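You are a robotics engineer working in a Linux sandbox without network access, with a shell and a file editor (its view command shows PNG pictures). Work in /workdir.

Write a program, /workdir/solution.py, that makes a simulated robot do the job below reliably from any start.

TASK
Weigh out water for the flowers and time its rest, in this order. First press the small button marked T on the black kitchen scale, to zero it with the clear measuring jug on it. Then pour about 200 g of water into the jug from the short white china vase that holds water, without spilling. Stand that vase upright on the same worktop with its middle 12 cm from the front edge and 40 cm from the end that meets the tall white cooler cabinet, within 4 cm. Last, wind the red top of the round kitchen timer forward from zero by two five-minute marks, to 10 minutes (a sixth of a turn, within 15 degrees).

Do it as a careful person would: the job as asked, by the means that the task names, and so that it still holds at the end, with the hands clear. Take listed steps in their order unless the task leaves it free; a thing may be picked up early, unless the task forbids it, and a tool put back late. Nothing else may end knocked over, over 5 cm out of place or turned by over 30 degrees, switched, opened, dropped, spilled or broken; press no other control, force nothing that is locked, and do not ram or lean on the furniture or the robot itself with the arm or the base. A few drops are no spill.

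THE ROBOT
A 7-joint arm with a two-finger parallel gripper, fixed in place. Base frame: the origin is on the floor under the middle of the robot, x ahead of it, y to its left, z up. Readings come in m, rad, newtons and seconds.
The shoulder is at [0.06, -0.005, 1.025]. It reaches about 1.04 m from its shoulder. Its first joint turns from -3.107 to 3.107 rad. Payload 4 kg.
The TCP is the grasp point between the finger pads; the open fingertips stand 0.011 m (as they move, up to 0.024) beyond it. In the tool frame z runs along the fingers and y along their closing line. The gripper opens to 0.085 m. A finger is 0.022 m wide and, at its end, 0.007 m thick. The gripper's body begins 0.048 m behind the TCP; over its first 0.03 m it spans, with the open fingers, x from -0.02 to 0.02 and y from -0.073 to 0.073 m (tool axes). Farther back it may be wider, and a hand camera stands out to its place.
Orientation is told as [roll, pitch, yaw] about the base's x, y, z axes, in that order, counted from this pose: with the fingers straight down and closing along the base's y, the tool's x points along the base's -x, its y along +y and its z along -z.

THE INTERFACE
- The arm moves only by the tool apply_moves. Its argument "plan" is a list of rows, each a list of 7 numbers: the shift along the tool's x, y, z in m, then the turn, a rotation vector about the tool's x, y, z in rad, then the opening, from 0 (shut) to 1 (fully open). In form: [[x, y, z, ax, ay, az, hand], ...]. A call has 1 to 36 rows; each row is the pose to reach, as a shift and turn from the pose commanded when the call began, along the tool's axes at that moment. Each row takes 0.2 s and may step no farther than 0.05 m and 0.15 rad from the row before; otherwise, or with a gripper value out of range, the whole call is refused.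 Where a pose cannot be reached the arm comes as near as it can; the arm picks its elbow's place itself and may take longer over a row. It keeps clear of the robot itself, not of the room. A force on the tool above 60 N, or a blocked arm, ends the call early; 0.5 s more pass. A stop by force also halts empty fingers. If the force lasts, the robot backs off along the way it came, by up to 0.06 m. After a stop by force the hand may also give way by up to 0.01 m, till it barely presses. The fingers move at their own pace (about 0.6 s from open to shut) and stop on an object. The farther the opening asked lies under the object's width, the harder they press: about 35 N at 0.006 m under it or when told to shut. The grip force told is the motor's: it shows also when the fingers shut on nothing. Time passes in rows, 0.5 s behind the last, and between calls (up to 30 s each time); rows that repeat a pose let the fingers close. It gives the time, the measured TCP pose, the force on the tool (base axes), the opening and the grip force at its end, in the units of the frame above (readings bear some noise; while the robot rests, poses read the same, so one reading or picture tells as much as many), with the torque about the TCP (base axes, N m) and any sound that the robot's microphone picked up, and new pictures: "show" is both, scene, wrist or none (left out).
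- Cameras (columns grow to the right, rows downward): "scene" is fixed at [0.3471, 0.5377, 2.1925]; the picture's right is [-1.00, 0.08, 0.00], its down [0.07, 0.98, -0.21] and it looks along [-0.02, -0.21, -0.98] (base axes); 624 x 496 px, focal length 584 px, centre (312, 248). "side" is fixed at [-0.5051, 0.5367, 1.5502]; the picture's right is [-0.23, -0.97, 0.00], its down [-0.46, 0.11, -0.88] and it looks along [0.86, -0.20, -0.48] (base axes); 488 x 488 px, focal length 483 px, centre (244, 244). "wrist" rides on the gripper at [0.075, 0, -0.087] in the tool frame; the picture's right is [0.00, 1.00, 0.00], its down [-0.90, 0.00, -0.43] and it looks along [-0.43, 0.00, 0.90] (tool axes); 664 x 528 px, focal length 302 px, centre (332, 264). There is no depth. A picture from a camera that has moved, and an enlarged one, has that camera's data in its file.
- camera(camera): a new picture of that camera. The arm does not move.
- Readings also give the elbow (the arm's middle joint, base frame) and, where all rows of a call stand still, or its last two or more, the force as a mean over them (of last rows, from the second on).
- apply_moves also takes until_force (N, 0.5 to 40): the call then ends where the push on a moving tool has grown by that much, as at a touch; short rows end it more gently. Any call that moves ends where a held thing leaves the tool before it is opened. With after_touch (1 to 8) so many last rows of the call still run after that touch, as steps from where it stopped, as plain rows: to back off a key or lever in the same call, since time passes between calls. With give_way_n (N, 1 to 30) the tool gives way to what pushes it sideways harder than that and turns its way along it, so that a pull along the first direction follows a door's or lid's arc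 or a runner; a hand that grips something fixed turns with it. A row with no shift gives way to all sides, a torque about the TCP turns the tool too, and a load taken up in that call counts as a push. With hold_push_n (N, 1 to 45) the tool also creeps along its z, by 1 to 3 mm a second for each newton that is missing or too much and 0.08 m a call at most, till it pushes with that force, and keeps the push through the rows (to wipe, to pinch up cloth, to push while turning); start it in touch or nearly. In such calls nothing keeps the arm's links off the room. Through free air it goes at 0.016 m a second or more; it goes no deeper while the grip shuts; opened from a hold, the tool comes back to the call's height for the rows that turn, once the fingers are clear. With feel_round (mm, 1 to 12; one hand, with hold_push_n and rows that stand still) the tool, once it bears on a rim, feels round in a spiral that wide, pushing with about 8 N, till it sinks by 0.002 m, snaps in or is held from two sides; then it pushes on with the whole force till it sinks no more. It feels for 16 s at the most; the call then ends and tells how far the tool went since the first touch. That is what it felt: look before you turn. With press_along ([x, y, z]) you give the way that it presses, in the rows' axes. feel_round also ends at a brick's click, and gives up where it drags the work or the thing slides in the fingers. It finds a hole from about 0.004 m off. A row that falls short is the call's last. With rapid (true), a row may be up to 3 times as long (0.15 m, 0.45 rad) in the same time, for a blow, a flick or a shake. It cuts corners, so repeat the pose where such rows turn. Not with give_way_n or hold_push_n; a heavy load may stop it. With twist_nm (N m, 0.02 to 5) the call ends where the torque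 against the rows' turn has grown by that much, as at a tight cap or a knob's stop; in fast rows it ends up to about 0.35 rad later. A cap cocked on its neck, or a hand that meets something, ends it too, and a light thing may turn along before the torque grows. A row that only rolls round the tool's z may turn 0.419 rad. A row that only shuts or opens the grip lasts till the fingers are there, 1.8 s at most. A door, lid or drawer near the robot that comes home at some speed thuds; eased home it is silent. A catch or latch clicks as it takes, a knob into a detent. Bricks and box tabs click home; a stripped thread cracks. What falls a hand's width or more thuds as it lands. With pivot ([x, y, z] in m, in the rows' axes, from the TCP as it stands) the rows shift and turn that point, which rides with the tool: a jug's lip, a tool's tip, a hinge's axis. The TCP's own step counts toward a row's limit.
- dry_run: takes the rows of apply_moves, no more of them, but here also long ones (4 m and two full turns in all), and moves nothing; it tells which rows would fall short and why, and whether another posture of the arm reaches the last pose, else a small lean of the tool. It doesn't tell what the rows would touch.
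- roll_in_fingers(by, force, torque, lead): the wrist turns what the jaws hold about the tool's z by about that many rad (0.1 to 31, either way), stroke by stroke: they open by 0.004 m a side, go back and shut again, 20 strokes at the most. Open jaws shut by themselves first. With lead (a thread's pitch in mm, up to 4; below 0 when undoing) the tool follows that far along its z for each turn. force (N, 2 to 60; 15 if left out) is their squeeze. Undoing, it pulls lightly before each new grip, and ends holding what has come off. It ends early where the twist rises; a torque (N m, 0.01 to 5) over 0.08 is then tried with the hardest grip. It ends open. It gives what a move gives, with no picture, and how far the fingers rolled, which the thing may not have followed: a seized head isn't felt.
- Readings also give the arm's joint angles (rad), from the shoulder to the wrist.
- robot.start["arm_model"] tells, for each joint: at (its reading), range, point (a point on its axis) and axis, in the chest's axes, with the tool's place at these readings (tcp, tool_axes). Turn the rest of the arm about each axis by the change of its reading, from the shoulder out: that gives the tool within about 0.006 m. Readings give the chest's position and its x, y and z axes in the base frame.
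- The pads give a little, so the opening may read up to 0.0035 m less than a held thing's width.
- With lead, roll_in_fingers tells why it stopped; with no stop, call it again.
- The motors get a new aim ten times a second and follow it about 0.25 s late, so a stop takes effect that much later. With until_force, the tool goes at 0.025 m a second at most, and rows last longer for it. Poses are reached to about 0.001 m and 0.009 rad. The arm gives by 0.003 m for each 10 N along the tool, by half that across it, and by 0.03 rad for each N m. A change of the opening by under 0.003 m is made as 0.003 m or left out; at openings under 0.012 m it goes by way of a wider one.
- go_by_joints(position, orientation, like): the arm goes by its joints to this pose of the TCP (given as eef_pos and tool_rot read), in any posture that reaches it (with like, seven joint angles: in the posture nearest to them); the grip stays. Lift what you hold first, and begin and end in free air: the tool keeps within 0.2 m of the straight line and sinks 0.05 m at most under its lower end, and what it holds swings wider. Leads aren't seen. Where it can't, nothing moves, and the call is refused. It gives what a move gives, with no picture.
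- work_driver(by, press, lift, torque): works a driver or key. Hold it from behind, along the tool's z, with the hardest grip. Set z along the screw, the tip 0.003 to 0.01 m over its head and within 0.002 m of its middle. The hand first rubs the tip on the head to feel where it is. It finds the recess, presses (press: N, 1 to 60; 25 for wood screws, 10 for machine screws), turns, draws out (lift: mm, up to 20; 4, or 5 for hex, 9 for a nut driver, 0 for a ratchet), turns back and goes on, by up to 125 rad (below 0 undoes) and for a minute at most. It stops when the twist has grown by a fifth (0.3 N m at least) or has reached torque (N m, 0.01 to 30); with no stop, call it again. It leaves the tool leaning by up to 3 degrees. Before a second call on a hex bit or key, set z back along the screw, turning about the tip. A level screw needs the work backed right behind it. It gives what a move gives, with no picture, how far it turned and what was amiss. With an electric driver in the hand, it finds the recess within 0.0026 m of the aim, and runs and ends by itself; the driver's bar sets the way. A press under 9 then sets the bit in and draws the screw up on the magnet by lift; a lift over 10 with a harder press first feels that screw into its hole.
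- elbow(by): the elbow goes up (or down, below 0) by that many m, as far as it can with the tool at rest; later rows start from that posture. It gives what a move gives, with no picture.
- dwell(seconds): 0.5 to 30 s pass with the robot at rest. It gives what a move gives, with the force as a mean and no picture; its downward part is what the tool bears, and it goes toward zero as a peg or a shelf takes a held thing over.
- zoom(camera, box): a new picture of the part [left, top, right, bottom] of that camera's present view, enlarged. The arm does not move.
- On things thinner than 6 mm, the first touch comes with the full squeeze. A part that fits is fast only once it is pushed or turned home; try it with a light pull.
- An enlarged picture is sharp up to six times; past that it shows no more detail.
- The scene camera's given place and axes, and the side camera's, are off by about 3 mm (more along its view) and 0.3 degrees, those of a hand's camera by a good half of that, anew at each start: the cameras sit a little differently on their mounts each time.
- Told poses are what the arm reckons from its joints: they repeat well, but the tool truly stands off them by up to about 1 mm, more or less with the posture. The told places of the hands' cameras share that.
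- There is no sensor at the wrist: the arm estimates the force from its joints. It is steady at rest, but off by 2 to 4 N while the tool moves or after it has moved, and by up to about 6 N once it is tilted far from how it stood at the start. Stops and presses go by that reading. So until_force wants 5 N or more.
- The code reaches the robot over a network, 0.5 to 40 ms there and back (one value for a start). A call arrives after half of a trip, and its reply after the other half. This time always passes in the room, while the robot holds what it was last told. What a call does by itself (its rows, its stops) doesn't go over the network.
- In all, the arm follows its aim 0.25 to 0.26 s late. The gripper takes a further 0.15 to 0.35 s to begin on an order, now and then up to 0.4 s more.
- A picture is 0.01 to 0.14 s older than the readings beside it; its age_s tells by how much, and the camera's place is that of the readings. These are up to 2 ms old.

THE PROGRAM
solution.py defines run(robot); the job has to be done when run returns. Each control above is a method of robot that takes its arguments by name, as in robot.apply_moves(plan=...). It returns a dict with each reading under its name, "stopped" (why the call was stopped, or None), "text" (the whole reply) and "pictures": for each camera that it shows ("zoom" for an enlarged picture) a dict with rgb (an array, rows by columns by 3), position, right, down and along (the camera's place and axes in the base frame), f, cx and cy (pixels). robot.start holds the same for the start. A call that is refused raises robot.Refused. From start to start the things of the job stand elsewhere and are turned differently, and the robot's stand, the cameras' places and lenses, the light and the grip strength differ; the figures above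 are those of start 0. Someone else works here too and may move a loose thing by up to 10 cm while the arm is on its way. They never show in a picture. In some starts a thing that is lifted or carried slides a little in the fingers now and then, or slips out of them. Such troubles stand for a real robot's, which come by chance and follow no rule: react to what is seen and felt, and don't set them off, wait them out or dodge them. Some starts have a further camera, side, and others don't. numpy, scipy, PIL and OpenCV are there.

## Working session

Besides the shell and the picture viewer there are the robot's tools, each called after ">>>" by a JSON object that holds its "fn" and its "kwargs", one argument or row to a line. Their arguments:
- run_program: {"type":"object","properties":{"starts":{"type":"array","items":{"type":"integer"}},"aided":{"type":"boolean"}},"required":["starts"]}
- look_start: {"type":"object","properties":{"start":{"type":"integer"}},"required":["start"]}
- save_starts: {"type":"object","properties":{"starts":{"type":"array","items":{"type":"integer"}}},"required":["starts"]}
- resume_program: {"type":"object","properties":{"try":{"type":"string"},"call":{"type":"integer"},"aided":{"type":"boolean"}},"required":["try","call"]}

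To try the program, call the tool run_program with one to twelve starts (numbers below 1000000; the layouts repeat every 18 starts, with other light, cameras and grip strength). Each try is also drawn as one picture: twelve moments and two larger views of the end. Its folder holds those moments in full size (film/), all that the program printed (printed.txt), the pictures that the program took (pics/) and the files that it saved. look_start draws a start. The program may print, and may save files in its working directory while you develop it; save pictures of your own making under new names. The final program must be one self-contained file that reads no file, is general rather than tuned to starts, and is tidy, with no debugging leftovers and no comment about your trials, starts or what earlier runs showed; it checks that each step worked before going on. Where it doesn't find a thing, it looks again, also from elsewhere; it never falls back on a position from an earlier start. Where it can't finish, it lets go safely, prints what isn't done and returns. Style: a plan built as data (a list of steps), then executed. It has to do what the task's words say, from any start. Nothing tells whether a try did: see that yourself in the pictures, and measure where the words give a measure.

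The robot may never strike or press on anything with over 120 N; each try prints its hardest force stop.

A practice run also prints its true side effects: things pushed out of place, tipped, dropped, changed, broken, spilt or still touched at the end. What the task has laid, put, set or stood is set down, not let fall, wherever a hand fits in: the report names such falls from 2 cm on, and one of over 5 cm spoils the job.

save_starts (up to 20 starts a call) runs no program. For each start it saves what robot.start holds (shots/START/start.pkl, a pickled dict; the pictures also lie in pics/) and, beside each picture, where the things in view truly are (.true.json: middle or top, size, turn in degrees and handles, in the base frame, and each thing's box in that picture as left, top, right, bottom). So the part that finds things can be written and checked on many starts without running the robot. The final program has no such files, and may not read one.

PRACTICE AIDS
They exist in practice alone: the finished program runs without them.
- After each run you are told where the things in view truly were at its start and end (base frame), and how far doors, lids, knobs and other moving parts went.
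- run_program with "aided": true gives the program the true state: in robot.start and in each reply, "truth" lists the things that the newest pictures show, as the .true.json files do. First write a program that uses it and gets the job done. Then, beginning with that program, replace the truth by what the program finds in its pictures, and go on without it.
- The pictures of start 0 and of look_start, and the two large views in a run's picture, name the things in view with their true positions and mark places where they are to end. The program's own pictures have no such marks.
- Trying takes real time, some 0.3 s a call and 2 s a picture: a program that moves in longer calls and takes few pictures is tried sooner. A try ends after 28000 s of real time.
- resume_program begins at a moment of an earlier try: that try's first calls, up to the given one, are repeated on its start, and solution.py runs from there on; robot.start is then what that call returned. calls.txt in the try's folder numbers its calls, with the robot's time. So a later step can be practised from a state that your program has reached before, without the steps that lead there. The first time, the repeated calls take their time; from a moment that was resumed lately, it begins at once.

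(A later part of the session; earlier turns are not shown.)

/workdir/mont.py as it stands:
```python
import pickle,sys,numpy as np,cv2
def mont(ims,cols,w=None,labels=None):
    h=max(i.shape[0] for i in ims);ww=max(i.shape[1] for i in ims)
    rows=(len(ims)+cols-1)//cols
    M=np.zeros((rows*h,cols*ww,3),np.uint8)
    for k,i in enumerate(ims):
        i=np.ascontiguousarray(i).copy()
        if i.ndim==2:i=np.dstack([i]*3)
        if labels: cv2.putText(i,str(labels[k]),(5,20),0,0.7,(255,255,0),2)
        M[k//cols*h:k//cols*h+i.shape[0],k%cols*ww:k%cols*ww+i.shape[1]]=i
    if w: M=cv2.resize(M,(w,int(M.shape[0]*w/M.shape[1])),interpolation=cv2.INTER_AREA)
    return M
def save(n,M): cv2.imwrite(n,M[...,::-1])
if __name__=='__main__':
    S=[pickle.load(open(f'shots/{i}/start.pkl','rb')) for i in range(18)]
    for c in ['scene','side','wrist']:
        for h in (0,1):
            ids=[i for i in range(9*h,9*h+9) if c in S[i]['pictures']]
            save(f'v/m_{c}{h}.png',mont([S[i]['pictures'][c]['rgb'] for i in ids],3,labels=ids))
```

```bash
cd /workdir && cat src/c0_view.py && cut -c1-200 src/c1_read.py && cat src/d_hand.py
```

```text
# ---------------------------------------------------------------- pictures

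class View:
    """A picture with its camera in the worktop's frame."""

    def __init__(self, picture, from_base):
        self.rgb = np.asarray(picture["rgb"], np.float32)
        self.grey = self.rgb.mean(2)
        self.eye = carried(from_base, picture["position"])
        self.axes = np.array([picture[name] for name in ("right", "down", "along")]) @ from_base[:3, :3].T
        self.f, self.centre = picture["f"], np.array([picture["cx"], picture["cy"]])
        self.size = np.array(self.grey.shape[::-1])

    def depth(self, points):
        return (points - self.eye) @ self.axes[2]

    def project(self, points):
        depth = np.maximum(self.depth(points), 1e-3)[..., None]
        return self.centre + self.f * ((points - self.eye) @ self.axes[:2].T) / depth

    def holds(self, points):
        return np.all(abs(self.project(points) - self.size / 2) < self.size / 2 - 2, -1)

    def on_level(self, pixels, z):
        rays = np.c_[(pixels - self.centre) / self.f, np.ones(len(pixels))] @ self.axes
        return self.eye + rays * ((z - self.eye[2]) / np.minimum(rays[:, 2:], -1e-3))

    def sample(self, image, points):
        """Values of an image of this view at a grid of points."""
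        pixels = (self.project(points) - 0.5).astype(np.float32)
        return cv2.remap(image, pixels, None, cv2.INTER_LINEAR, borderMode=cv2.BORDER_REPLICATE)

    def smoothed(self, point, length):
        """The grey picture, blurred over a length at a point."""
        return cv2.GaussianBlur(self.grey, (0, 0), max(0.4, length * self.f / self.depth(point)))


def sheet(frame, half_size, step):
    """A grid of points in a frame's level; columns run along its x and rows against its y."""
    columns, rows = (np.arange(-count, count + 1) * step for count in np.round(np.divide(half_size, step)))
    x, y = np.meshgrid(columns, -rows)
    return carried(frame, np.dstack([x, y, np.zeros_like(x)]))


# ---------------------------------------------------------------- reading the scale

# Signs of the display, each as 24 rows of 16 dots.
SIGNS = {
    "0": "00000fe01ff03ef03c7838383838783c783c783c783c783c3838383838783c781ff00fe007c000000000000000000000",
    "1": "000007c00fc03fc03bc033c003c003c003c003c003c003c003c003c003c003c03ffc3ffc000000000000000000000000",
    "2": "00000fe01ff03ef8387838380078007800f001f003e007c00f001e003c003c007ffc7ffc000000000000000000000000",
    "3": "00000fe03ff03cf8787830380078007803f007e007f00078003c103c783c7c783ff81ff007c000000000000000000000",
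    "4": "000000f001f003f003f007f00e700e701c703870387070707ffc7ffe7ffc007000700070002000000000000000000000",
    "5": "00001ffc1ffe3ffc3c003c003fe03ff03ffc3ffc383e001e001e001e381e3c7c3ffc1ff80fe000800000000000000000",
    "6": "00000fe01ff03ef83c70380078007be07ff07ff87c787838783c383c38383c781ff00ff0038000000000000000000000",
    "7": "00003ffc7ffe7ffe003c003c007800f000f001e001e003c003c003c00380038007800780078003000000000000000000",
    "8": "00000fe03ff83c783838383838383c781ff00fe03ef83838783c783c783c3c3c3ff81ff007c000000000000000000000",
    "9": "00000fe03ff03cf8787878387838783c787c3cfc3ffc1fbc003d003938793c783ff01fe0078000000000000000000000",
    "g": "000000000000000000001fbc3ffc7cfc787c783c703c703c703c783c787c7c7c3ffc1fbc003c003c38783ff81ff00fc0",
}


def sign_image(rows):
    dots = [[int(dot) for dot in f"{int(rows[k:k + 4], 16):016b}"] for k in range(0, len(rows), 4)]
    return cv2.GaussianBlur(cv2.resize(np.float32(dots), None, fx=2.5, fy=2.5), (0, 0), 1.2)


def display_cells(view, scale):
    """For each number of digits, the display cut into the cells of these digits and of the unit."""
    step = 0.00025
    display = scale @ pose(place=DISPLAY_ON_SCALE)
    patch = view.sample(view.smoothed(display[:3, 3], step / 2), sheet(display, DISPLAY_SIZE / 2 + 0.018, step))
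    width, height = np.round(DISPLAY_SIZE / step).astype(int)
    window = np.pad(np.ones((height, width), np.float32), 8)
    window[14:-14, 18:-18] = window[8:-8, 8:-8].mean() * 0.7
    left, top = np.add(cv2.minMaxLoc(cv2.matchTemplate(patch, window, cv2.TM_CCOEFF_NORMED))[3], 8)
    lit = patch[top + 3:top + height - 3, left + 3:left + width - 3]
    ink = np.pad(1 - lit / np.maximum(cv2.morphologyEx(lit, cv2.MORPH_CLOSE, np.ones((25, 25))), 1), 3)
    for digits in (1, 2, 3):
        ems = 0.556 * digits + 0.889
        em = min(86, 205 / ems)
        middles = np.r_[0.556 * (np.arange(digits) + 0.5), ems - 0.31] - ems / 2
        zoom = em / 86 * 4 / 3
        yield [cv2.warpAffine(ink, np.array([[zoom, 0, width / 2 + middle * em - 22 * zoom], [0, zoom, 47 - 33 * zoom]]),
                              (46, 66), flags=cv2.INTER_LINEAR | cv2.WARP_INVERSE_MAP) for middle in middles]


def read_display(view, scale):
    """The grams that the scale shows, or None where they can't be told for sure."""
    signs = {sign: sign_image(rows) for sign, rows in SIGNS.items()}
    for cells in display_cells(view, scale):
        text = ""
        for cell in cells:
            fits = sorted((cv2.matchTemplate(cell, image, cv2.TM_CCOEFF_NORMED).max(), sign) for sign, image in signs.items())
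            text += fits[-1][1] if fits[-1][0] > 0.8 and fits[-1][0] - fits[-2][0] > 0.03 else "?"
        if text[:-1].isdigit() and text[-1] == "g":
            return int(text[:-1])
    return None


# ---------------------------------------------------------------- moving the robot

class Hand:
    """The robot's controls, in the worktop's frame."""

    def __init__(self, robot):
        self.robot = robot
        self.reading = robot.start
        self.opening = FULL_OPENING
        self.use_frame(SAME)

    def use_frame(self, to_base):
        self.to_base, self.from_base = to_base, np.linalg.inv(to_base)
        self.aim = self.tool()

    def tool(self):
        rotation = Rotation.from_euler("xyz", self.reading["tool_rot"]).as_matrix() @ TOOL_AT_ZERO
        return self.from_base @ pose(rotation, self.reading["eef_pos"])

    def joints(self):
        return np.array(self.reading["joint angles"])

    def width(self):
        return self.reading["grip_width"]

    def upward_force(self):
        return self.reading["ft_force"][2]

    def call(self, control, **arguments):
        try:
            reply = getattr(self.robot, control)(**arguments)
        except self.robot.Refused as refusal:
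            raise Trouble(f"{control} was refused: {refusal}") from None
        if "eef_pos" in reply:
            self.reading = reply
        return reply

    def wait(self, seconds):
        self.call("dwell", seconds=seconds)

    def settle(self, goal, reply, touching=False):
        """Takes in how a move ended. Returns whether it ended at a touch."""
        distance, angle = apart(self.tool(), goal)
        self.aim = goal if distance < 0.003 and angle < 1.5 and not reply["stopped"] else self.tool()
        if reply["stopped"]:
            if touching and "as much as was asked" in reply["stopped"]:
                return True
            raise Trouble(f"a move was stopped: {reply['stopped']}")
        if distance > 0.02 or angle > 5:
            raise Trouble("a move fell short")
        return False

    def send(self, poses, **options):
        steps = np.linalg.inv(self.aim) @ np.array(poses)
        turns = Rotation.from_matrix(steps[:, :3, :3]).as_rotvec()
        rows = np.c_[steps[:, :3, 3], turns, np.full(len(steps), self.opening / FULL_OPENING)]
        reply = self.call("apply_moves", plan=rows.tolist(), **options)
        return self.settle(poses[-1], reply, "until_force" in options)

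    def follow(self, keys, hold=SAME, speed=0.12, spin=24, **options):
        """Leads the frame that the tool rides in through the keys, easing in and out of each."""
        frame, legs = self.aim @ np.linalg.inv(hold), []
        for key in keys:
            distance, angle = apart(frame @ hold, key @ hold)
            rows = max(1, int(np.ceil(1.3 * max(distance / speed, angle / spin) / ROW_SECONDS)))
            pieces = int(np.ceil(rows / MAX_ROWS))
            time = np.linspace(0, 1, int(np.ceil(rows / pieces)) + 1)[1:]
            for piece in range(pieces):
                legs.append([part @ hold for part in blend(frame, key, (piece + time ** 2 * (3 - 2 * time)) / pieces)])
            frame = key
        poses = []
        for leg in legs:
            if len(poses) + len(leg) > MAX_ROWS:
                self.send(poses, **options)
                poses = []
            poses += leg
        self.send(poses, **options)

    def feel(self, goal, force, step=0.004):
        """Goes slowly straight to the goal. Returns whether a touch ended the move."""
        count = int(np.clip(np.ceil(apart(self.aim, goal)[0] / step), 1, MAX_ROWS))
        return self.send(blend(self.aim, goal, np.arange(1, count + 1) / count), until_force=force)

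    def grip(self, opening):
        self.opening = opening
        reply = self.call("apply_moves", plan=[[0, 0, 0, 0, 0, 0, opening / FULL_OPENING]])
        self.settle(self.aim, reply)

    def swing(self, goal, posture):
        in_base = self.to_base @ goal
        angles = Rotation.from_matrix(in_base[:3, :3] @ TOOL_AT_ZERO).as_euler("xyz")
        reply = self.call("go_by_joints", position=in_base[:3, 3].tolist(), orientation=angles.tolist(),
                          like=posture.tolist())
        self.settle(goal, reply)

    def view(self, camera):
        return View(self.call("camera", camera=camera)["pictures"][camera], self.from_base)

    def close_up(self, camera, view, point, radius):
        """An enlarged picture round a point, or None if the camera's view does not hold that point."""
        if not view.holds(point):
            return None
        middle, half = view.project(point), max(radius * view.f / view.depth(point), 30)
        box = np.r_[np.maximum(middle - half, 0), np.minimum(middle + half, view.size)]
        reply = self.call("zoom", camera=camera, box=[int(side) for side in box])
        return View(reply["pictures"]["zoom"], self.from_base)
```

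```bash
cd /workdir && cat src/e_job.py && cat dev/aid.py
```

```text
# ---------------------------------------------------------------- the job

class Job:
    """The steps of the job, and what is known about the things."""

    def __init__(self, robot):
        self.start = robot.start
        self.hand = Hand(robot)
        self.planner = None
        self.fixed = {}
        self.scale = self.jug = self.vase = self.timer = None
        self.hold = self.pinch = None
        self.trail = []
        self.grams = self.weighed_tilt = 0
        self.wound = 0

    # ---- getting about and looking

    def travel(self, options):
        """Takes the arm to the beginning of the best way that it can get to, and returns that way."""
        hand, planner = self.hand, self.planner
        for _, way, posture, _ in options[:8]:
            route = planner.route(hand.joints(), posture, hand.opening)
            if route is None:
                continue
            stops = np.vstack([planner.strides(a, b) for a, b in zip([hand.joints()] + route, route)])
            tools = [*planner.arm.forward(stops)[0][:-1], way.keys[0] @ way.hold]
            for tool, stop in zip(tools, stops):
                hand.swing(tool, stop)
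            return way
        raise Trouble("there is no clear way for the arm")

    def approach(self, ways, **options):
        return self.travel(self.planner.starts(self.hand.joints(), ways, self.hand.opening, **options) if ways else [])

    def look_at(self, points, eyes):
        self.approach(look_ways(points, eyes))
        return self.hand.view("wrist")

    def views(self):
        """Pictures of the worktop: from the fixed cameras, then from the hand at one place after another."""
        for camera in self.fixed:
            yield self.hand.view(camera)
        for x in (-0.55, -0.7, -0.35):
            yield self.look_at([x, 0.27, WORKTOP_Z], [[x + shift, 0.08, 1.3] for shift in (-0.05, 0, 0.05)])

    def seek(self, name, find):
        for view in self.views():
            place = find(view)
            if place is not None:
                return place
        raise Trouble(f"the {name} is not to be seen")

    def note_scale(self, scale):
        self.scale = scale
        corners = carried(scale, [[x * SCALE_SIZE[0] / 2, y * SCALE_SIZE[1] / 2, 0] for x in (-1, 1) for y in (-1, 1)])
        self.planner.boxes["scale"] = (*corners.min(0)[:2], 0, *corners.max(0))

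    def note_jug(self, place):
        self.jug, spout = place, self.scale[:2, 0]
        self.planner.note("jug", place, JUG_RIM_RADIUS, JUG_TOP)
        self.planner.note("jug spout", place + (JUG_SPOUT - 0.012) * spout, 0.012, JUG_TOP)
        self.planner.note("jug handle", place - 0.085 * spout, 0.018, JUG_TOP - 0.01)

    def note_vase(self, place):
        self.vase = place
        self.planner.note("vase", place, VASE_RADIUS, VASE_TOP)

    def note_timer(self, place):
        self.timer = place
        self.planner.note("timer", place, TIMER_RADIUS, TIMER_TOP)

    def note_surroundings(self, view):
        """Takes in the things that the arm or the vase might run into."""
        timer = find_timer(view)
        if timer is not None:
            self.note_timer(timer)
        for name, place, radius, top in find_clutter(view):
            self.planner.note(name, place, radius, top)

    def take_corner(self, view, scale):
        """Puts the frame at the worktop's corner. Returns whether that corner is seen."""
        corner = find_corner(view, scale)
        if corner is None:
            return False
        self.hand.use_frame(self.hand.to_base @ corner)
        self.planner = Planner(self.start, self.hand.from_base)
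        self.fixed = {camera: View(picture, self.hand.from_base)
                      for camera, picture in self.start["pictures"].items() if camera != "wrist"}
        self.note_scale(np.linalg.inv(corner) @ scale)
        self.note_jug(self.scale[:2, 3])
        return True

    def look_at_scale(self):
        """Finds the scale from close by. Returns the picture and the scale's pose."""
        for shift in ([0, -0.09], [-0.08, -0.12], [-0.14, -0.03]):
            points = carried(self.scale, [BUTTON_ON_SCALE, [0, 0.08, 0], [-0.08, -0.09, 0]])
            view = self.look_at(points, [[*(self.scale[:2, 3] + shift), 1.26]])
            scale = find_scale(view, self.scale)
            if scale is not None:
                return view, scale
        raise Trouble("the scale is not to be seen from close by")

    def weigh(self):
        """What the display shows to any camera, or None."""
        display = carried(self.scale, DISPLAY_ON_SCALE)
        for camera in [*self.fixed, "wrist"]:
            view = self.hand.close_up(camera, self.fixed.get(camera) or self.hand.view(camera), display, 0.06)
            grams = read_display(view, self.scale) if view else None
            if grams is not None:
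                return grams
        return None

    # ---- handling the vase

    def vase_frame(self):
        return self.hand.aim @ np.linalg.inv(self.hold)

    def carry(self, keys, strict=True, **pace):
        """Leads the vase through the keys, and after each looks how it sits in the fingers."""
        hand = self.hand
        for key in keys:
            if apart(self.vase_frame(), key)[0] < 0.0005 and apart(self.vase_frame(), key)[1] < 0.05:
                continue
            hand.follow([key], self.hold, **{"speed": 0.08, "spin": 14, **pace})
            if hand.width() < 0.002:
                self.hold = None
                raise Trouble("the vase has left the fingers")
            seen = find_held_vase(hand.view("wrist"), hand.tool(), self.hold)
            if seen is not None and np.greater(apart(seen, self.hold), (0.004, 2.5)).any():
                self.hold = seen
            if strict and (self.hold[2, 3] > -0.012 or apart(self.hold, self.pinch)[1] > 8):
                raise Trouble("the vase has slid in the fingers")

    def best_pours(self, joints, fetches):
        """For each fetch, ended at its joints, the best way to pour and its cost."""
        pours = [pour_ways(self.jug, fetch.keys[-1], fetch.hold) for fetch in fetches]
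        corners = [DISPLAY_ON_SCALE + [x * 0.027, y * 0.01, 0] for x in (-1, 1) for y in (-1, 1)]
        watch = (self.fixed["scene"].eye, carried(self.scale, corners), 4)
        costs, _ = self.planner.rate(np.repeat(joints, len(pours[0]), 0), sum(pours, []), 0.006,
                                     ignore=["vase"], vase=True, watch=watch)
        return [(row.min(), ways[row.argmin()]) for row, ways in zip(costs.reshape(len(pours), -1), pours)]

    def fetch_options(self, destination, leans, to_pour):
        options = self.planner.starts(self.hand.joints(), fetch_ways(self.vase, destination, leans), RIM_OPENING,
                                      ignore=["vase"], vase=True)
        if not to_pour or not options:
            return options
        kinds = {}
        for option in options:
            kinds.setdefault((option[1].hold.tobytes(), *np.round(option[3][[2, 6]] / 0.4)), option)
        options = list(kinds.values())[:16]
        pours = self.best_pours([option[3] for option in options], [option[1] for option in options])
        options = [(cost + more, *rest) for (cost, *rest), (more, _) in zip(options, pours) if np.isfinite(more)]
        return sorted(options, key=lambda option: option[0])

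    def take_vase(self, destination, to_pour=False):
        """Brings the vase to the destination. One that is hard to get at is stood there and taken anew."""
        self.note_vase(self.seek("vase", find_vase))
        self.hand.grip(RIM_OPENING)
        options = self.fetch_options(destination, [0], to_pour)
        if not options or options[0][0] > (10 if to_pour else 6):
            self.fetch(self.fetch_options(destination, [0, -15, 15, -30, 30], False))
            self.set_down()
            options = self.fetch_options(destination, [0], to_pour)
        return self.fetch(options)

    def fetch(self, options):
        """Pinches the vase's rim and carries it along the best of the options, which it returns."""
        hand = self.hand
        way = self.travel(options)
        view = hand.view("wrist")
        self.note_surroundings(view)
        self.note_vase(self.confirm("vase", find_vase(view, self.vase), self.vase, 0.02))
        hand.follow([vase_upright(self.vase, PINCH_DEPTH + 0.035, way.choice)], way.hold)
        self.note_vase(self.confirm("vase", find_vase(hand.view("wrist"), self.vase), self.vase, 0.006))
        standing = vase_upright(self.vase, 0, way.choice)
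        if hand.feel(standing @ way.hold, 7):
            raise Trouble("the fingers met something on the way to the vase's rim")
        hand.grip(0.013)
        hand.grip(0)
        if not 0.002 < hand.width() < 0.014:
            raise Trouble("the fingers missed the vase's wall")
        self.hold, self.pinch, self.trail = way.hold, way.hold, []
        self.carry([shifted(standing, (way.keys[2][2, 3] - VASE_TOP) * Z)], speed=0.03)
        self.carry(way.keys[3:])
        return way

    @staticmethod
    def confirm(name, seen, expected, tolerance):
        if seen is None or np.linalg.norm(seen - expected) > tolerance:
            raise Trouble(f"the {name} is not where it was")
        return seen

    def back_from_jug(self):
        while self.trail:
            self.carry(self.trail[-1:], strict=False)
            self.trail.pop()

    def set_down(self):
        """Lowers the vase until the worktop bears it, and lets go."""
        hand = self.hand
        place, azimuth = self.vase_frame()[:2, 3], bearing(self.vase_frame()[:, 0])
        self.carry([vase_upright(place, CARRY_LIFT, azimuth)], strict=False)
        if not hand.feel(vase_upright(place, -0.012, azimuth) @ self.hold, 5, step=0.002):
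            raise Trouble("the vase did not touch down")
        hand.grip(0.013)
        hand.grip(RIM_OPENING)
        self.hold = None
        self.note_vase(place)
        hand.follow([hovering(shifted(hand.aim, 0.06 * Z))], speed=0.06)

    def free_spot(self):
        """The goal, or a spot close to it if the timer stands in the way."""
        if self.timer is None:
            return VASE_GOAL
        away = VASE_GOAL - self.timer
        distance = np.linalg.norm(away) + 1e-6
        return VASE_GOAL + away / distance * np.clip(VASE_RADIUS + TIMER_RADIUS + 0.01 - distance, 0, 0.025)

    def peek(self):
        """Backs the vase off until a camera sees the display, reads it, and brings the vase back."""
        grams, passed = None, []
        while grams is None and self.trail:
            self.carry(self.trail[-1:])
            passed.append(self.trail.pop())
            grams = self.weigh()
        if grams is None:
            raise Trouble("the display can't be read")
        for key in reversed(passed):
            self.carry([key])
            self.trail.append(key)
        return grams

    def settled_weight(self):
        """The scale's reading once the stream has died down, or None if no camera sees it."""
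        grams = self.grams
        for _ in range(4):
            self.hand.wait(2.0)
            before, grams = grams, self.weigh()
            if grams is None or grams - before <= 2 or not 0.75 * WATER_GRAMS < grams < WATER_GRAMS:
                break
        return grams

    # ---- the steps

    def survey(self):
        """Finds the scale and the worktop's corner, first from afar and then from close by."""
        hand = self.hand
        for attempt in range(3):
            if self.planner:
                break
            if attempt:
                inward = np.r_[np.subtract(self.start["chest position"][:2], hand.aim[:2, 3]), 0]
                hand.follow([shifted(hand.aim, 0.13 * inward + 0.03 * Z)])
            for camera in self.start["pictures"]:
                view = hand.view(camera)
                scale = find_scale(view)
                if scale is not None and self.take_corner(view, scale):
                    break
        if not self.planner:
            raise Trouble("the scale on its worktop is not to be seen")
        if not self.take_corner(*self.look_at_scale()):
            raise Trouble("the worktop's corner is not to be seen")
        self.note_surroundings(hand.view("scene"))

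    def zero_scale(self):
        hand = self.hand
        hand.grip(0)
        way = self.approach(press_ways(self.scale), ignore=["scale"])
        scale = find_scale(hand.view("wrist"), self.scale)
        if scale is None or apart(scale, self.scale)[0] > 0.01:
            self.note_scale(self.look_at_scale()[1])
            raise Trouble("the scale has moved")
        over, above, pressed = press_keys(self.scale, *way.choice)
        hand.follow([above])
        touched = hand.feel(pressed, 9, step=0.002)
        hand.follow([above, over])
        view, scale = self.look_at_scale()
        self.note_scale(scale)
        jug = find_jug(view, scale)
        if jug is None:
            raise Trouble("the jug is not to be seen on the scale")
        self.note_jug(jug)
        if not touched or self.weigh() != 0:
            raise Trouble("the scale does not show zero")

    def pour(self):
        """Tilts the vase over the jug bit by bit, and reads the scale in between."""
        fetch = self.take_vase(np.array([self.jug[0] - 0.21, 0.09]), to_pour=True)
        (cost, way), = self.best_pours([self.hand.joints()], [fetch])
        if not np.isfinite(cost):
            raise Trouble("there is no clear way to the jug")
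        self.trail = [way.keys[0]]
        for key in way.keys[1:4]:
            self.carry([key])
            self.trail.append(key)
        tilt, azimuth = way.choice
        self.weighed_tilt = max(self.weighed_tilt, tilt)
        while self.grams < WATER_GRAMS - 5:
            if tilt > 92:
                raise Trouble("the vase is empty")
            limit = self.weighed_tilt + max(0.3, 0.85 * (WATER_GRAMS - self.grams) / GRAMS_PER_DEGREE)
            tilt = min(limit, max(tilt, self.weighed_tilt) + 5.5)
            self.carry([vase_over(self.jug, tilt, azimuth)], spin=3.5)
            grams = self.settled_weight()
            if grams is None and tilt == limit:
                grams = self.peek()
            if grams is not None:
                self.grams, self.weighed_tilt = grams, tilt
        self.back_from_jug()
        self.grams = self.weigh() or self.grams
        print(f"The scale shows {self.grams} g.")

    def stand_vase(self):
        spot = self.free_spot()
        if self.hold is None:
            self.take_vase(spot)
        frame = self.vase_frame()
        ways = [Way([frame, vase_upright(spot, frame[2, 3] - VASE_TOP, azimuth), vase_upright(spot, 0, azimuth)],
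                    self.hold, 0.004 * abs(azimuth)) for azimuth in range(-60, 61, 20)]
        costs, _ = self.planner.rate(np.tile(self.hand.joints(), (len(ways), 1)), ways, RIM_OPENING,
                                     ignore=["vase"], vase=True)
        if not np.isfinite(costs.min()):
            raise Trouble("there is no clear way to the vase's place")
        self.carry(ways[costs.argmin()].keys[1:2], strict=False)
        self.set_down()
        seen = find_vase(self.hand.view("wrist"), spot)
        self.note_vase(self.seek("vase", find_vase) if seen is None else seen)
        miss = np.linalg.norm(self.vase - VASE_GOAL)
        if miss > 0.03:
            raise Trouble("the vase stands off its place")
        print(f"The vase stands {100 * miss:.1f} cm from its place.")

    def wind_timer(self):
        hand = self.hand
        self.note_timer(self.seek("timer", find_timer))
        hand.grip(FULL_OPENING)
        self.look_at([*self.timer, TIMER_SEAM], [[*(self.timer + 0.22 * heading(side)[:2]), 1.22] for side in (-120, -90, -60)])
        hand.close_up("wrist", hand.view("wrist"), np.array([*self.timer, TIMER_SEAM]), 0.06)
        angle = TIMER_TURN + 2
        way = self.approach(dial_ways(self.timer, angle), ignore=["timer"])
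        view = hand.view("wrist")
        self.note_timer(self.confirm("timer", find_timer(view, self.timer), self.timer, 0.02))
        hand.follow(dial_keys(self.timer, *way.choice, angle)[1:2])
        self.note_timer(self.confirm("timer", find_timer(hand.view("wrist"), self.timer), self.timer, 0.008))
        keys = dial_keys(self.timer, *way.choice, angle)
        if hand.feel(keys[2], 7):
            raise Trouble("the fingers met something on the way to the dial")
        hand.grip(2 * TIMER_RADIUS - 0.011)
        if abs(hand.width() - 2 * TIMER_RADIUS) > 0.005:
            raise Trouble("the fingers missed the dial")
        press = {"hold_push_n": 13, "press_along": (-hand.aim[2, :3]).tolist()}
        hand.send([hand.aim] * 6, **press)
        axis = pose(place=carried(hand.aim, 0.008 * Z))
        hand.follow([axis @ pose(turn(Z, -angle))], np.linalg.inv(axis) @ hand.aim, spin=18, **press)
        hand.grip(FULL_OPENING)
        hand.follow(keys[-2:])
        self.look_at([*self.timer, TIMER_SEAM], [[*(self.timer + 0.22 * heading(side)[:2]), 1.22] for side in (-120, -90, -60)])
        hand.close_up("wrist", hand.view("wrist"), np.array([*self.timer, TIMER_SEAM]), 0.06)

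    def let_go(self):
        """Stands the vase down if it is held, frees the fingers and lifts the hand over the things."""
        hand = self.hand
        try:
            if self.hold is not None:
                self.back_from_jug()
                self.set_down()
            elif self.planner and hand.aim[2, 3] < HOVER_Z - 0.005:
                hand.grip(FULL_OPENING if hand.opening > RIM_OPENING else RIM_OPENING)
                hand.follow([hovering(hand.aim)], speed=0.06)
        except Trouble as trouble:
            print(f"While letting go: {trouble}.")

    def attempt(self, step):
        for _ in range(step.tries):
            try:
                step.action(self)
                return True
            except Trouble as trouble:
                print(f"Could not {step.words}: {trouble}.")
                self.let_go()
        return False


Step = namedtuple("Step", "words action tries")

PLAN = [
    Step("find the scale on its worktop", Job.survey, 3),
    Step("zero the scale", Job.zero_scale, 4),
    Step("pour the water", Job.pour, 5),
    Step("stand the vase in its place", Job.stand_vase, 4),
    Step("wind the timer", Job.wind_timer, 5),
]


def run(robot):
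    job = Job(robot)
    for number, step in enumerate(PLAN):
        if not job.attempt(step):
            print("Not done: " + "; ".join(left.words for left in PLAN[number:]) + ".")
            return
    print("The job is done.")


# ======== development only: truth in place of the detectors, and a log of all pictures
import pickle,time,json
import builtins
_TR=open('trace.txt','w')
def print(*a):
    builtins.print(*a,file=_TR,flush=True)
    if not str(a[0]).startswith(' '): builtins.print(*a)
LOG=[];STATE={'truth':{},'all':{},'hand':None,'n':0}
USE_TRUTH=set('@USE@'.split(','))
_call=Hand.call
def call(self,control,**a):
    STATE['hand']=self;STATE['n']+=1
    r=_call(self,control,**a)
    if r.get('pictures') and 'truth' in r:
        tr=r['truth'];tr=tr['things'] if isinstance(tr,dict) else tr
        STATE['truth']={t['name']:t for t in tr};STATE['all'].update(STATE['truth'])
    for cam,p in (r.get('pictures') or {}).items():
        q={k:v for k,v in p.items() if k!='rgb'};q['png']=cv2.imencode('.png',np.ascontiguousarray(p['rgb']))[1]
        LOG.append(dict(n=STATE['n'],cam=a.get('camera'),kind=control,pic=q,truth=STATE['truth'],all=dict(STATE['all']),tool=self.to_base@self.tool(),to_base=self.to_base,uses=[],opening=self.opening,hold=JOB[0].hold))
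    if 'eef_pos' in r:
        print('  #%d %s t=%.1f tcp'%(STATE['n'],control,r['time_s']),self.tool()[:3,3].round(3),'w',r['grip_width'],'F',np.round(r['ft_force'],1),'T',np.round(r['wrist_torque'],2),'q',np.round(r['joint angles'],2),r['stopped'] or '',[l for l in r['text'].split('\n') if 'heard' in l or 'short' in l] or '')
    return r
Hand.call=call
JOB=[None]
_init=Job.__init__
def init(self,robot):
    _init(self,robot);JOB[0]=self;STATE['hand']=self.hand
    tr=robot.start.get('truth',[]);tr=tr['things'] if isinstance(tr,dict) else tr
    STATE['all'].update({t['name']:t for t in tr})
Job.__init__=init
def _xy(name):
    t=STATE['all'].get(name)
    return None if t is None else carried(STATE['hand'].from_base,t['centre'])[:2]
def _scale_base():
    A=STATE['all']
    if 'kitchen scale' in A:
        t=A['kitchen scale'];return pose(turn(Z,t['yaw']),[*t['centre'][:2],SCALE_TOP])
    if 'measuring jug' in A:
        t=A['measuring jug'];return pose(turn(Z,t['yaw']-180),[*t['centre'][:2],SCALE_TOP])@pose(place=[.015,-.018,0])
def t_scale(view,near=None): return STATE['hand'].from_base@_scale_base()
def t_corner(view,scale):
    if 'W' not in STATE: STATE['W']=_scale_base()@pose(place=[.15,-.16,-SCALE_TOP])
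    return STATE['hand'].from_base@STATE['W']
def t_jug(view,scale): return _xy('measuring jug')+.015*scale[:2,0]
def t_vase(view,near=None): return _xy('china posy vase')
def t_timer(view,near=None): return _xy('dial')
def t_clutter(view): return [('tin',[-.39,.42],.056,1.02),('sponge',[-.59,.46],.055,.945)]
def wrap(name):
    real=globals().get('find_'+name);true=globals()['t_'+name]
    def f(view,*a):
        t=true(view,*a) if STATE['all'] else None
        g=t if name in USE_TRUTH else real(view,*a)
        LOG[-1]['uses'].append((name,a,t,g))
        if name!='clutter':
            s=lambda v: None if v is None else (v.round(4) if v.ndim==1 else (v[:2,3].round(4),round(bearing(v[:,0]),1)))
            print('     find',name,LOG[-1]['cam'],s(g),'' if g is t else ('true',s(t)))
        elif g is not t: print('     clutter',[(c[0],np.round(c[1],3)) for c in g])
        return g
    globals()['find_'+name]=f
for _n in('scale','corner','jug','vase','timer','clutter'):wrap(_n)
_read=read_display
def read_display(view,scale):
    g=_read(view,scale);LOG[-1]['uses'].append(('display',(scale,),None,g));print('     display',LOG[-1]['cam'],g)
    v=STATE['truth'].get('china posy vase')
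    return g
_travel=Job.travel
def travel(self,options):
    w=_travel(self,options);o=[o for o in options if o[1] is w][0];print('   way',w.choice,'cost %.2f'%o[0],'own %.2f'%w.cost,'of',len(options),'planned q',o[2].round(2));return w
Job.travel=travel
_bp=Job.best_pours
def best_pours(self,j,f):
    t=time.process_time();r=_bp(self,j,f);print('   pours %.1fs'%(time.process_time()-t),[(round(c,2),w.choice) for c,w in sorted(r,key=lambda x:x[0])[:3]]);return r
Job.best_pours=best_pours
def t_held_vase(view,tool,hold):
    t=STATE['truth'].get('china posy vase')
    if not t: return None
    F=tool@np.linalg.inv(hold);c=carried(STATE['hand'].from_base,t['centre'])
    from scipy.optimize import least_squares
    def mv(p): return tool@pose(turn(Y,p[2])@turn(X,p[3]),[p[0],0,p[1]])@np.linalg.inv(hold)
    def res(p):
        G=mv(p);top=G[2,3]+.048*np.hypot(G[2,0],G[2,1]);foot=carried(G,[0,0,-.16])[2]-.04*np.hypot(G[2,0],G[2,1])
        return np.r_[carried(G,[0,0,-.08])-c,.002*(np.degrees(np.arccos(min(1,G[2,2])))-t['tilt']),.2*p[0],.0001*p[2],.0001*p[3]]
    p=least_squares(res,[0,0,0.1,0.1],x_scale=[.01,.01,5,5]).x
    N=tool@np.linalg.inv(JOB[0].pinch)
    print('     in hand',(carried(np.linalg.inv(N),c)-[0,0,-.08]).round(4),'tilt',t['tilt'],'cmd %.1f'%np.degrees(np.arccos(min(1,N[2,2]))),t['foot_top_z'])
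    return np.linalg.inv(mv(p))@tool
_held=globals().get('find_held_vase')
def find_held_vase(view,tool,hold):
    t=t_held_vase(view,tool,hold) if STATE['all'] else None
    g=t if 'held' in USE_TRUTH else _held(view,tool,hold)
    LOG[-1]['uses'].append(('held',(tool,hold),t,g))
    if g is None: print('     held None')
    else: print('     held depth %.4f turned %.1f'%(-g[2,3],apart(g,JOB[0].pinch)[1]))
    return g
WATCH=@WATCH@
exec('''@EXTRA@''')
_run=run
def run(robot):
    try:_run(robot)
    finally: pickle.dump(dict(log=LOG,start={k:v for k,v in robot.start.items() if k!='pictures'}),open('log.pkl','wb'))
```

```bash
cd /workdir && cat lib.py lg.py mock.py why.py; ls runs runs/010_start2 shots/0 shots/0/pics; cat shots/0/pics/000_scene.true.json | head -c 3000
```

```text
import sys,json,glob,os,pickle
import numpy as np,cv2
from tr import truth,start,WF
from mont import mont,save
def load(*names):
    g={}
    for n in names: exec(compile(open(f'/workdir/src/{n}.py').read(),f'/workdir/src/{n}.py','exec'),g)
    return g
def pic(f):
    p=json.load(open(f[:-4]+'.json'));p['rgb']=cv2.imread(f)[...,::-1];return p
def u8(a,lo=None,hi=None):
    lo=a.min() if lo is None else lo;hi=a.max() if hi is None else hi
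    return np.clip((a-lo)/(hi-lo+1e-9)*255,0,255).astype(np.uint8)
from lib import *
def log(run):
    d=pickle.load(open(f'/workdir/runs/{run}/log.pkl','rb'))
    for e in d['log']:
        e['run']=run
    return d['log']
def picture(e):
    p=dict(e['pic']);p['rgb']=cv2.imdecode(p['png'],1);return p
"""kinematic mock of the robot, with truth in place of pictures"""
from lib import *
import time,io,contextlib
np.set_printoptions(precision=3,suppress=True,linewidth=170)
def go(i,dv=(0,0),dt=(0,0),verbose=False):
    g={};exec(open('/workdir/final.py').read(),g);G=type('G',(),g);globals().update(g)
    st=start(i);W=WF(i);Wi=np.linalg.inv(W);T=truth(i);arm=Arm(st,SAME)
    S=dict(q=np.array(st['joint angles']),w=.085,vase=carried(Wi,T['china posy vase']['centre'])[:2]+dv,timer=carried(Wi,T['dial']['centre'])[:2]+dt,g=0,t=0,gap=1,log=[])
    S['aim']=arm.forward(S['q'][None])[0][0]
    def reply(stopped=None):
        Tl=arm.forward(S['q'][None])[0][0]
        return {'eef_pos':Tl[:3,3],'tool_rot':Rotation.from_matrix(Tl[:3,:3]@TOOL_AT_ZERO).as_euler('xyz'),'joint angles':S['q'],'grip_width':S['w'],'ft_force':[0,0,0],'stopped':stopped,'text':''}
    class R:
        start=st
        class Refused(Exception):pass
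        def apply_moves(s,plan,until_force=None,**k):
            A=S['aim'];assert len(plan)<=36;prev=np.eye(4)
            for r in plan:
                D=pose(Rotation.from_rotvec(r[3:6]).as_matrix(),r[:3]);d,a=apart(D,prev);prev=D;assert d<=.05 and a<=8.59,(d,a)
                S['aim']=A@D;S['q']=arm.reach(S['aim'][None],S['q'][None],4)[0][0];S['t']+=.2
                L=Wi@S['aim'];o=r[6]*.085
                if until_force and job.hold is not None and (L@np.linalg.inv(job.hold))[2,3]<VASE_TOP: return reply('as much as was asked')
                if until_force and o==0 and L[2,3]<.953: return reply('as much as was asked')
            S['w']=max(o,.062 if L[2,3]<.99 and o>.04 else .006 if job.hold is not None or 1.0<L[2,3]<1.06 else 0)
            if job.hold is not None:
                F=L@np.linalg.inv(job.hold);S['vase']=F[:2,3];S['g']=max(S['g'],int((np.degrees(np.arccos(min(1,F[2,2])))-64)*15.7))
            S['t']+=.5;return reply()
        def go_by_joints(s,position,orientation,like):
            S['aim']=pose(Rotation.from_euler('xyz',orientation).as_matrix()@TOOL_AT_ZERO,position);q=arm.reach(S['aim'][None],np.array([like]),6)[0][0];S['t']+=abs(q-S['q']).max()*3+.5;S['q']=q;return reply()
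        def dwell(s,seconds):S['t']+=seconds;return reply()
        def camera(s,camera):return {'pictures':{camera:st['pictures'][camera]}}
        def zoom(s,camera,box):return {'pictures':{'zoom':st['pictures'][camera]}}
    class V(View):
        def __init__(s,p,f): View.__init__(s,dict(p,rgb=p['rgb'][:8,:8]),f);s.size=np.array([600,500])
    g['View']=V
    fb=lambda:job.hand.from_base@W
    g.update(find_scale=lambda v,n=None:fb()@pose(place=[-.15,.16,SCALE_TOP]),find_corner=lambda v,s:fb(),find_jug=lambda v,s:np.array([-.15,.178]),
      find_vase=lambda v,n=None:S['vase'],find_timer=lambda v,n=None:S['timer'],find_clutter=lambda v:[('tin',[-.39,.42],.056,1.02)],find_tin=lambda v,n=None:np.array([-.39,.42]),find_held_vase=lambda v,t,h:h,read_display=lambda v,s:S['g'],
      read_dial=lambda v,t:(PT-job.turned if hasattr(job,'turned') else 0,None))
    _tr=Job.travel
    def travel(self,o):
        w=_tr(self,o);c=[x for x in o if x[1] is w][0];S['log'].append(f"{w.choice}:{c[0]:.1f}"+('L' if abs(w.hold[0,2])+abs(w.hold[1,2])>.1 else ''));return w
    Job.travel=travel
    _bp=Job.best_pours
    def bp(self,j,f):
        r=_bp(self,j,f)
        if len(r)==1:S['log'].append(f"pour{r[0][1].choice}e{bearing(r[0][1].keys[2][:,0]):.0f}:{r[0][0]:.1f}")
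        return r
    Job.best_pours=bp
    job=Job(R());g['Job']=lambda r:job;t=time.time();out=io.StringIO()
    with contextlib.redirect_stdout(out): g['run'](R())
    o=[l for l in out.getvalue().split('\n') if l and not l.startswith('The ')]
    print(i,np.round(dv,2),np.round(dt,2),'%.0fs cpu %.0f'%(S['t'],time.time()-t),' '.join(S['log']).replace('None:',''),o[:2],o[-1:] if len(o)>2 else '',flush=True)
PT=0
def one(a): go(*a)
if __name__=='__main__':
    from multiprocessing import Pool
    jobs=eval(sys.argv[1]) if len(sys.argv)>1 else [(i,) for i in range(18)]
    with Pool(2) as p: p.map(one,jobs,1)
from lib import *
globals().update(load('a_head','b_plan','b2_ways'))
np.set_printoptions(precision=2,suppress=True,linewidth=170)
def setup(i,vase=VASE_GOAL):
    st=start(i);Wi=np.linalg.inv(WF(i));P=Planner(st,Wi);T=truth(i)
    P.note('jug',[-.15,.178],.06,JUG_TOP);P.note('spout',[-.09,.178],.012,JUG_TOP);P.note('handle',[-.235,.178],.018,JUG_TOP-.01);P.note('tin',[-.39,.42],.056,1.02)
    P.note('vase',carried(Wi,T['china posy vase']['centre']) if vase is None else vase,.048,1.07)
    return P,carried(Wi,T['dial']['centre'])[:2]
def why(P,ways,op,n=4,ignore=()):
    q0=np.array([0,.4,0,1.2,0,1.5,0]);o=P.starts(q0,ways,op,near=-.03,ignore=ignore)
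    print(' ',len(o),'options')
    for c,w,f,l in o[:n]:
        q=f[None];R={};sl=(9,)
        for k in range(len(w.keys)-1):
            for t,F in enumerate(blend(w.keys[k],w.keys[k+1],np.linspace(0,1,6))):
                q=P.arm.reach((F@w.hold)[None],q,4)[0];m,r=P.arm.balls(q,op)
                room=np.minimum(q-P.arm.low,P.arm.high-q)[0];sl=min(sl,(round(float(room.min()),2),int(room.argmin())+1,k),(round(float(q[0,3]-.2)/2,2),4,k))
                for nm,b in [*P.boxes.items(),('top',WORKTOP_BOX),*P.posts.items()]:
                    if nm in ignore: continue
                    gs=np.array([clearance(m[:,j:j+1],r[j:j+1],*(([b],[]) if len(b)==6 else ([],[b])))[0] for j in range(len(r))])
                    R[nm]=min(R.get(nm,(9,)),(round(float(gs.min()),3),int(gs.argmin()),k))
        print('  ',w.choice,'%.1f'%c,f,'slack',sl,sorted((v,k) for k,v in R.items())[:3])
if __name__=='__main__':
  for i in (8,9,13,10,15,14):
    P,t=setup(i);d=VASE_GOAL-t;P.note('vase',VASE_GOAL+d/np.linalg.norm(d)*np.clip(.17-np.linalg.norm(d),0,.02),.048,1.07);print(i,t);why(P,dial_ways(t,62,1),.085,2)
  P,t=setup(14,None);why(P,press_ways(pose(place=[-.15,.16,.928])),0)
runs:
002_start14
002_start6
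003_start6
004_start0
005_start0
006_start0
007_start15
007_start6
008_start15
008_start6
009_start0
010_start1
010_start2
010_start3
010_start4
010_start5
010_start6
010_start7
010_start8
010_start9

runs/010_start2:
calls.txt
film
film.png
log.pkl
pics
printed.txt
solution.py
trace.txt

shots/0:
pics
start.pkl

shots/0/pics:
000_scene.json
000_scene.png
000_scene.true.json
000_side.json
000_side.png
000_side.true.json
000_wrist.json
000_wrist.png
000_wrist.true.json
{"time_s": 0.0, "things": [{"name": "kitchen scale tare button", "centre": [0.544, 0.098, 0.929], "handles": [[0.544, 0.098, 0.931]], "moves": "slides", "axis": [0.0, 0.0, -1.0], "now": -0.0, "shut_open": [0.0, 0.002], "box": [207, 179, 215, 187]}, {"name": "china posy vase", "centre": [0.285, 0.438, 0.99], "size": [0.096, 0.094, 0.16], "yaw": -177.0, "tilt": 0, "foot_top_z": [0.91, 1.07], "box": [315, 293, 365, 343]}, {"name": "measuring jug", "centre": [0.568, 0.221, 1.0], "size": [0.173, 0.12, 0.145], "yaw": 135.0, "tilt": 0, "foot_top_z": [0.928, 1.073], "handles": [[0.511, 0.278, 1.008]], "box": [154, 186, 230, 259]}, {"name": "dial", "centre": [0.211, 0.661, 0.958], "moves": "turns", "axis": [0.0, 0.0, -1.0], "pivot": [0.211, 0.661, 0.949], "now": 0.0, "shut_open": [0.0, 355.0], "box": [368, 413, 399, 446]}, {"name": "kitchen scale", "centre": [0.566, 0.198, 0.919], "size": [0.17, 0.22, 0.018], "yaw": -45.0, "tilt": 0, "foot_top_z": [0.91, 0.928], "box": [146, 171, 261, 284]}, {"name": "flower cooler door", "centre": [0.824, -0.261, 0.956], "handles": [[0.596, -0.132, 1.08]], "moves": "turns", "axis": [0.0, 0.0, 1.0], "pivot": [1.03, -0.467, 0.955], "now": 0.0, "shut_open": [0.0, 112.0], "box": [77, 0, 197, 162]}]}
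```

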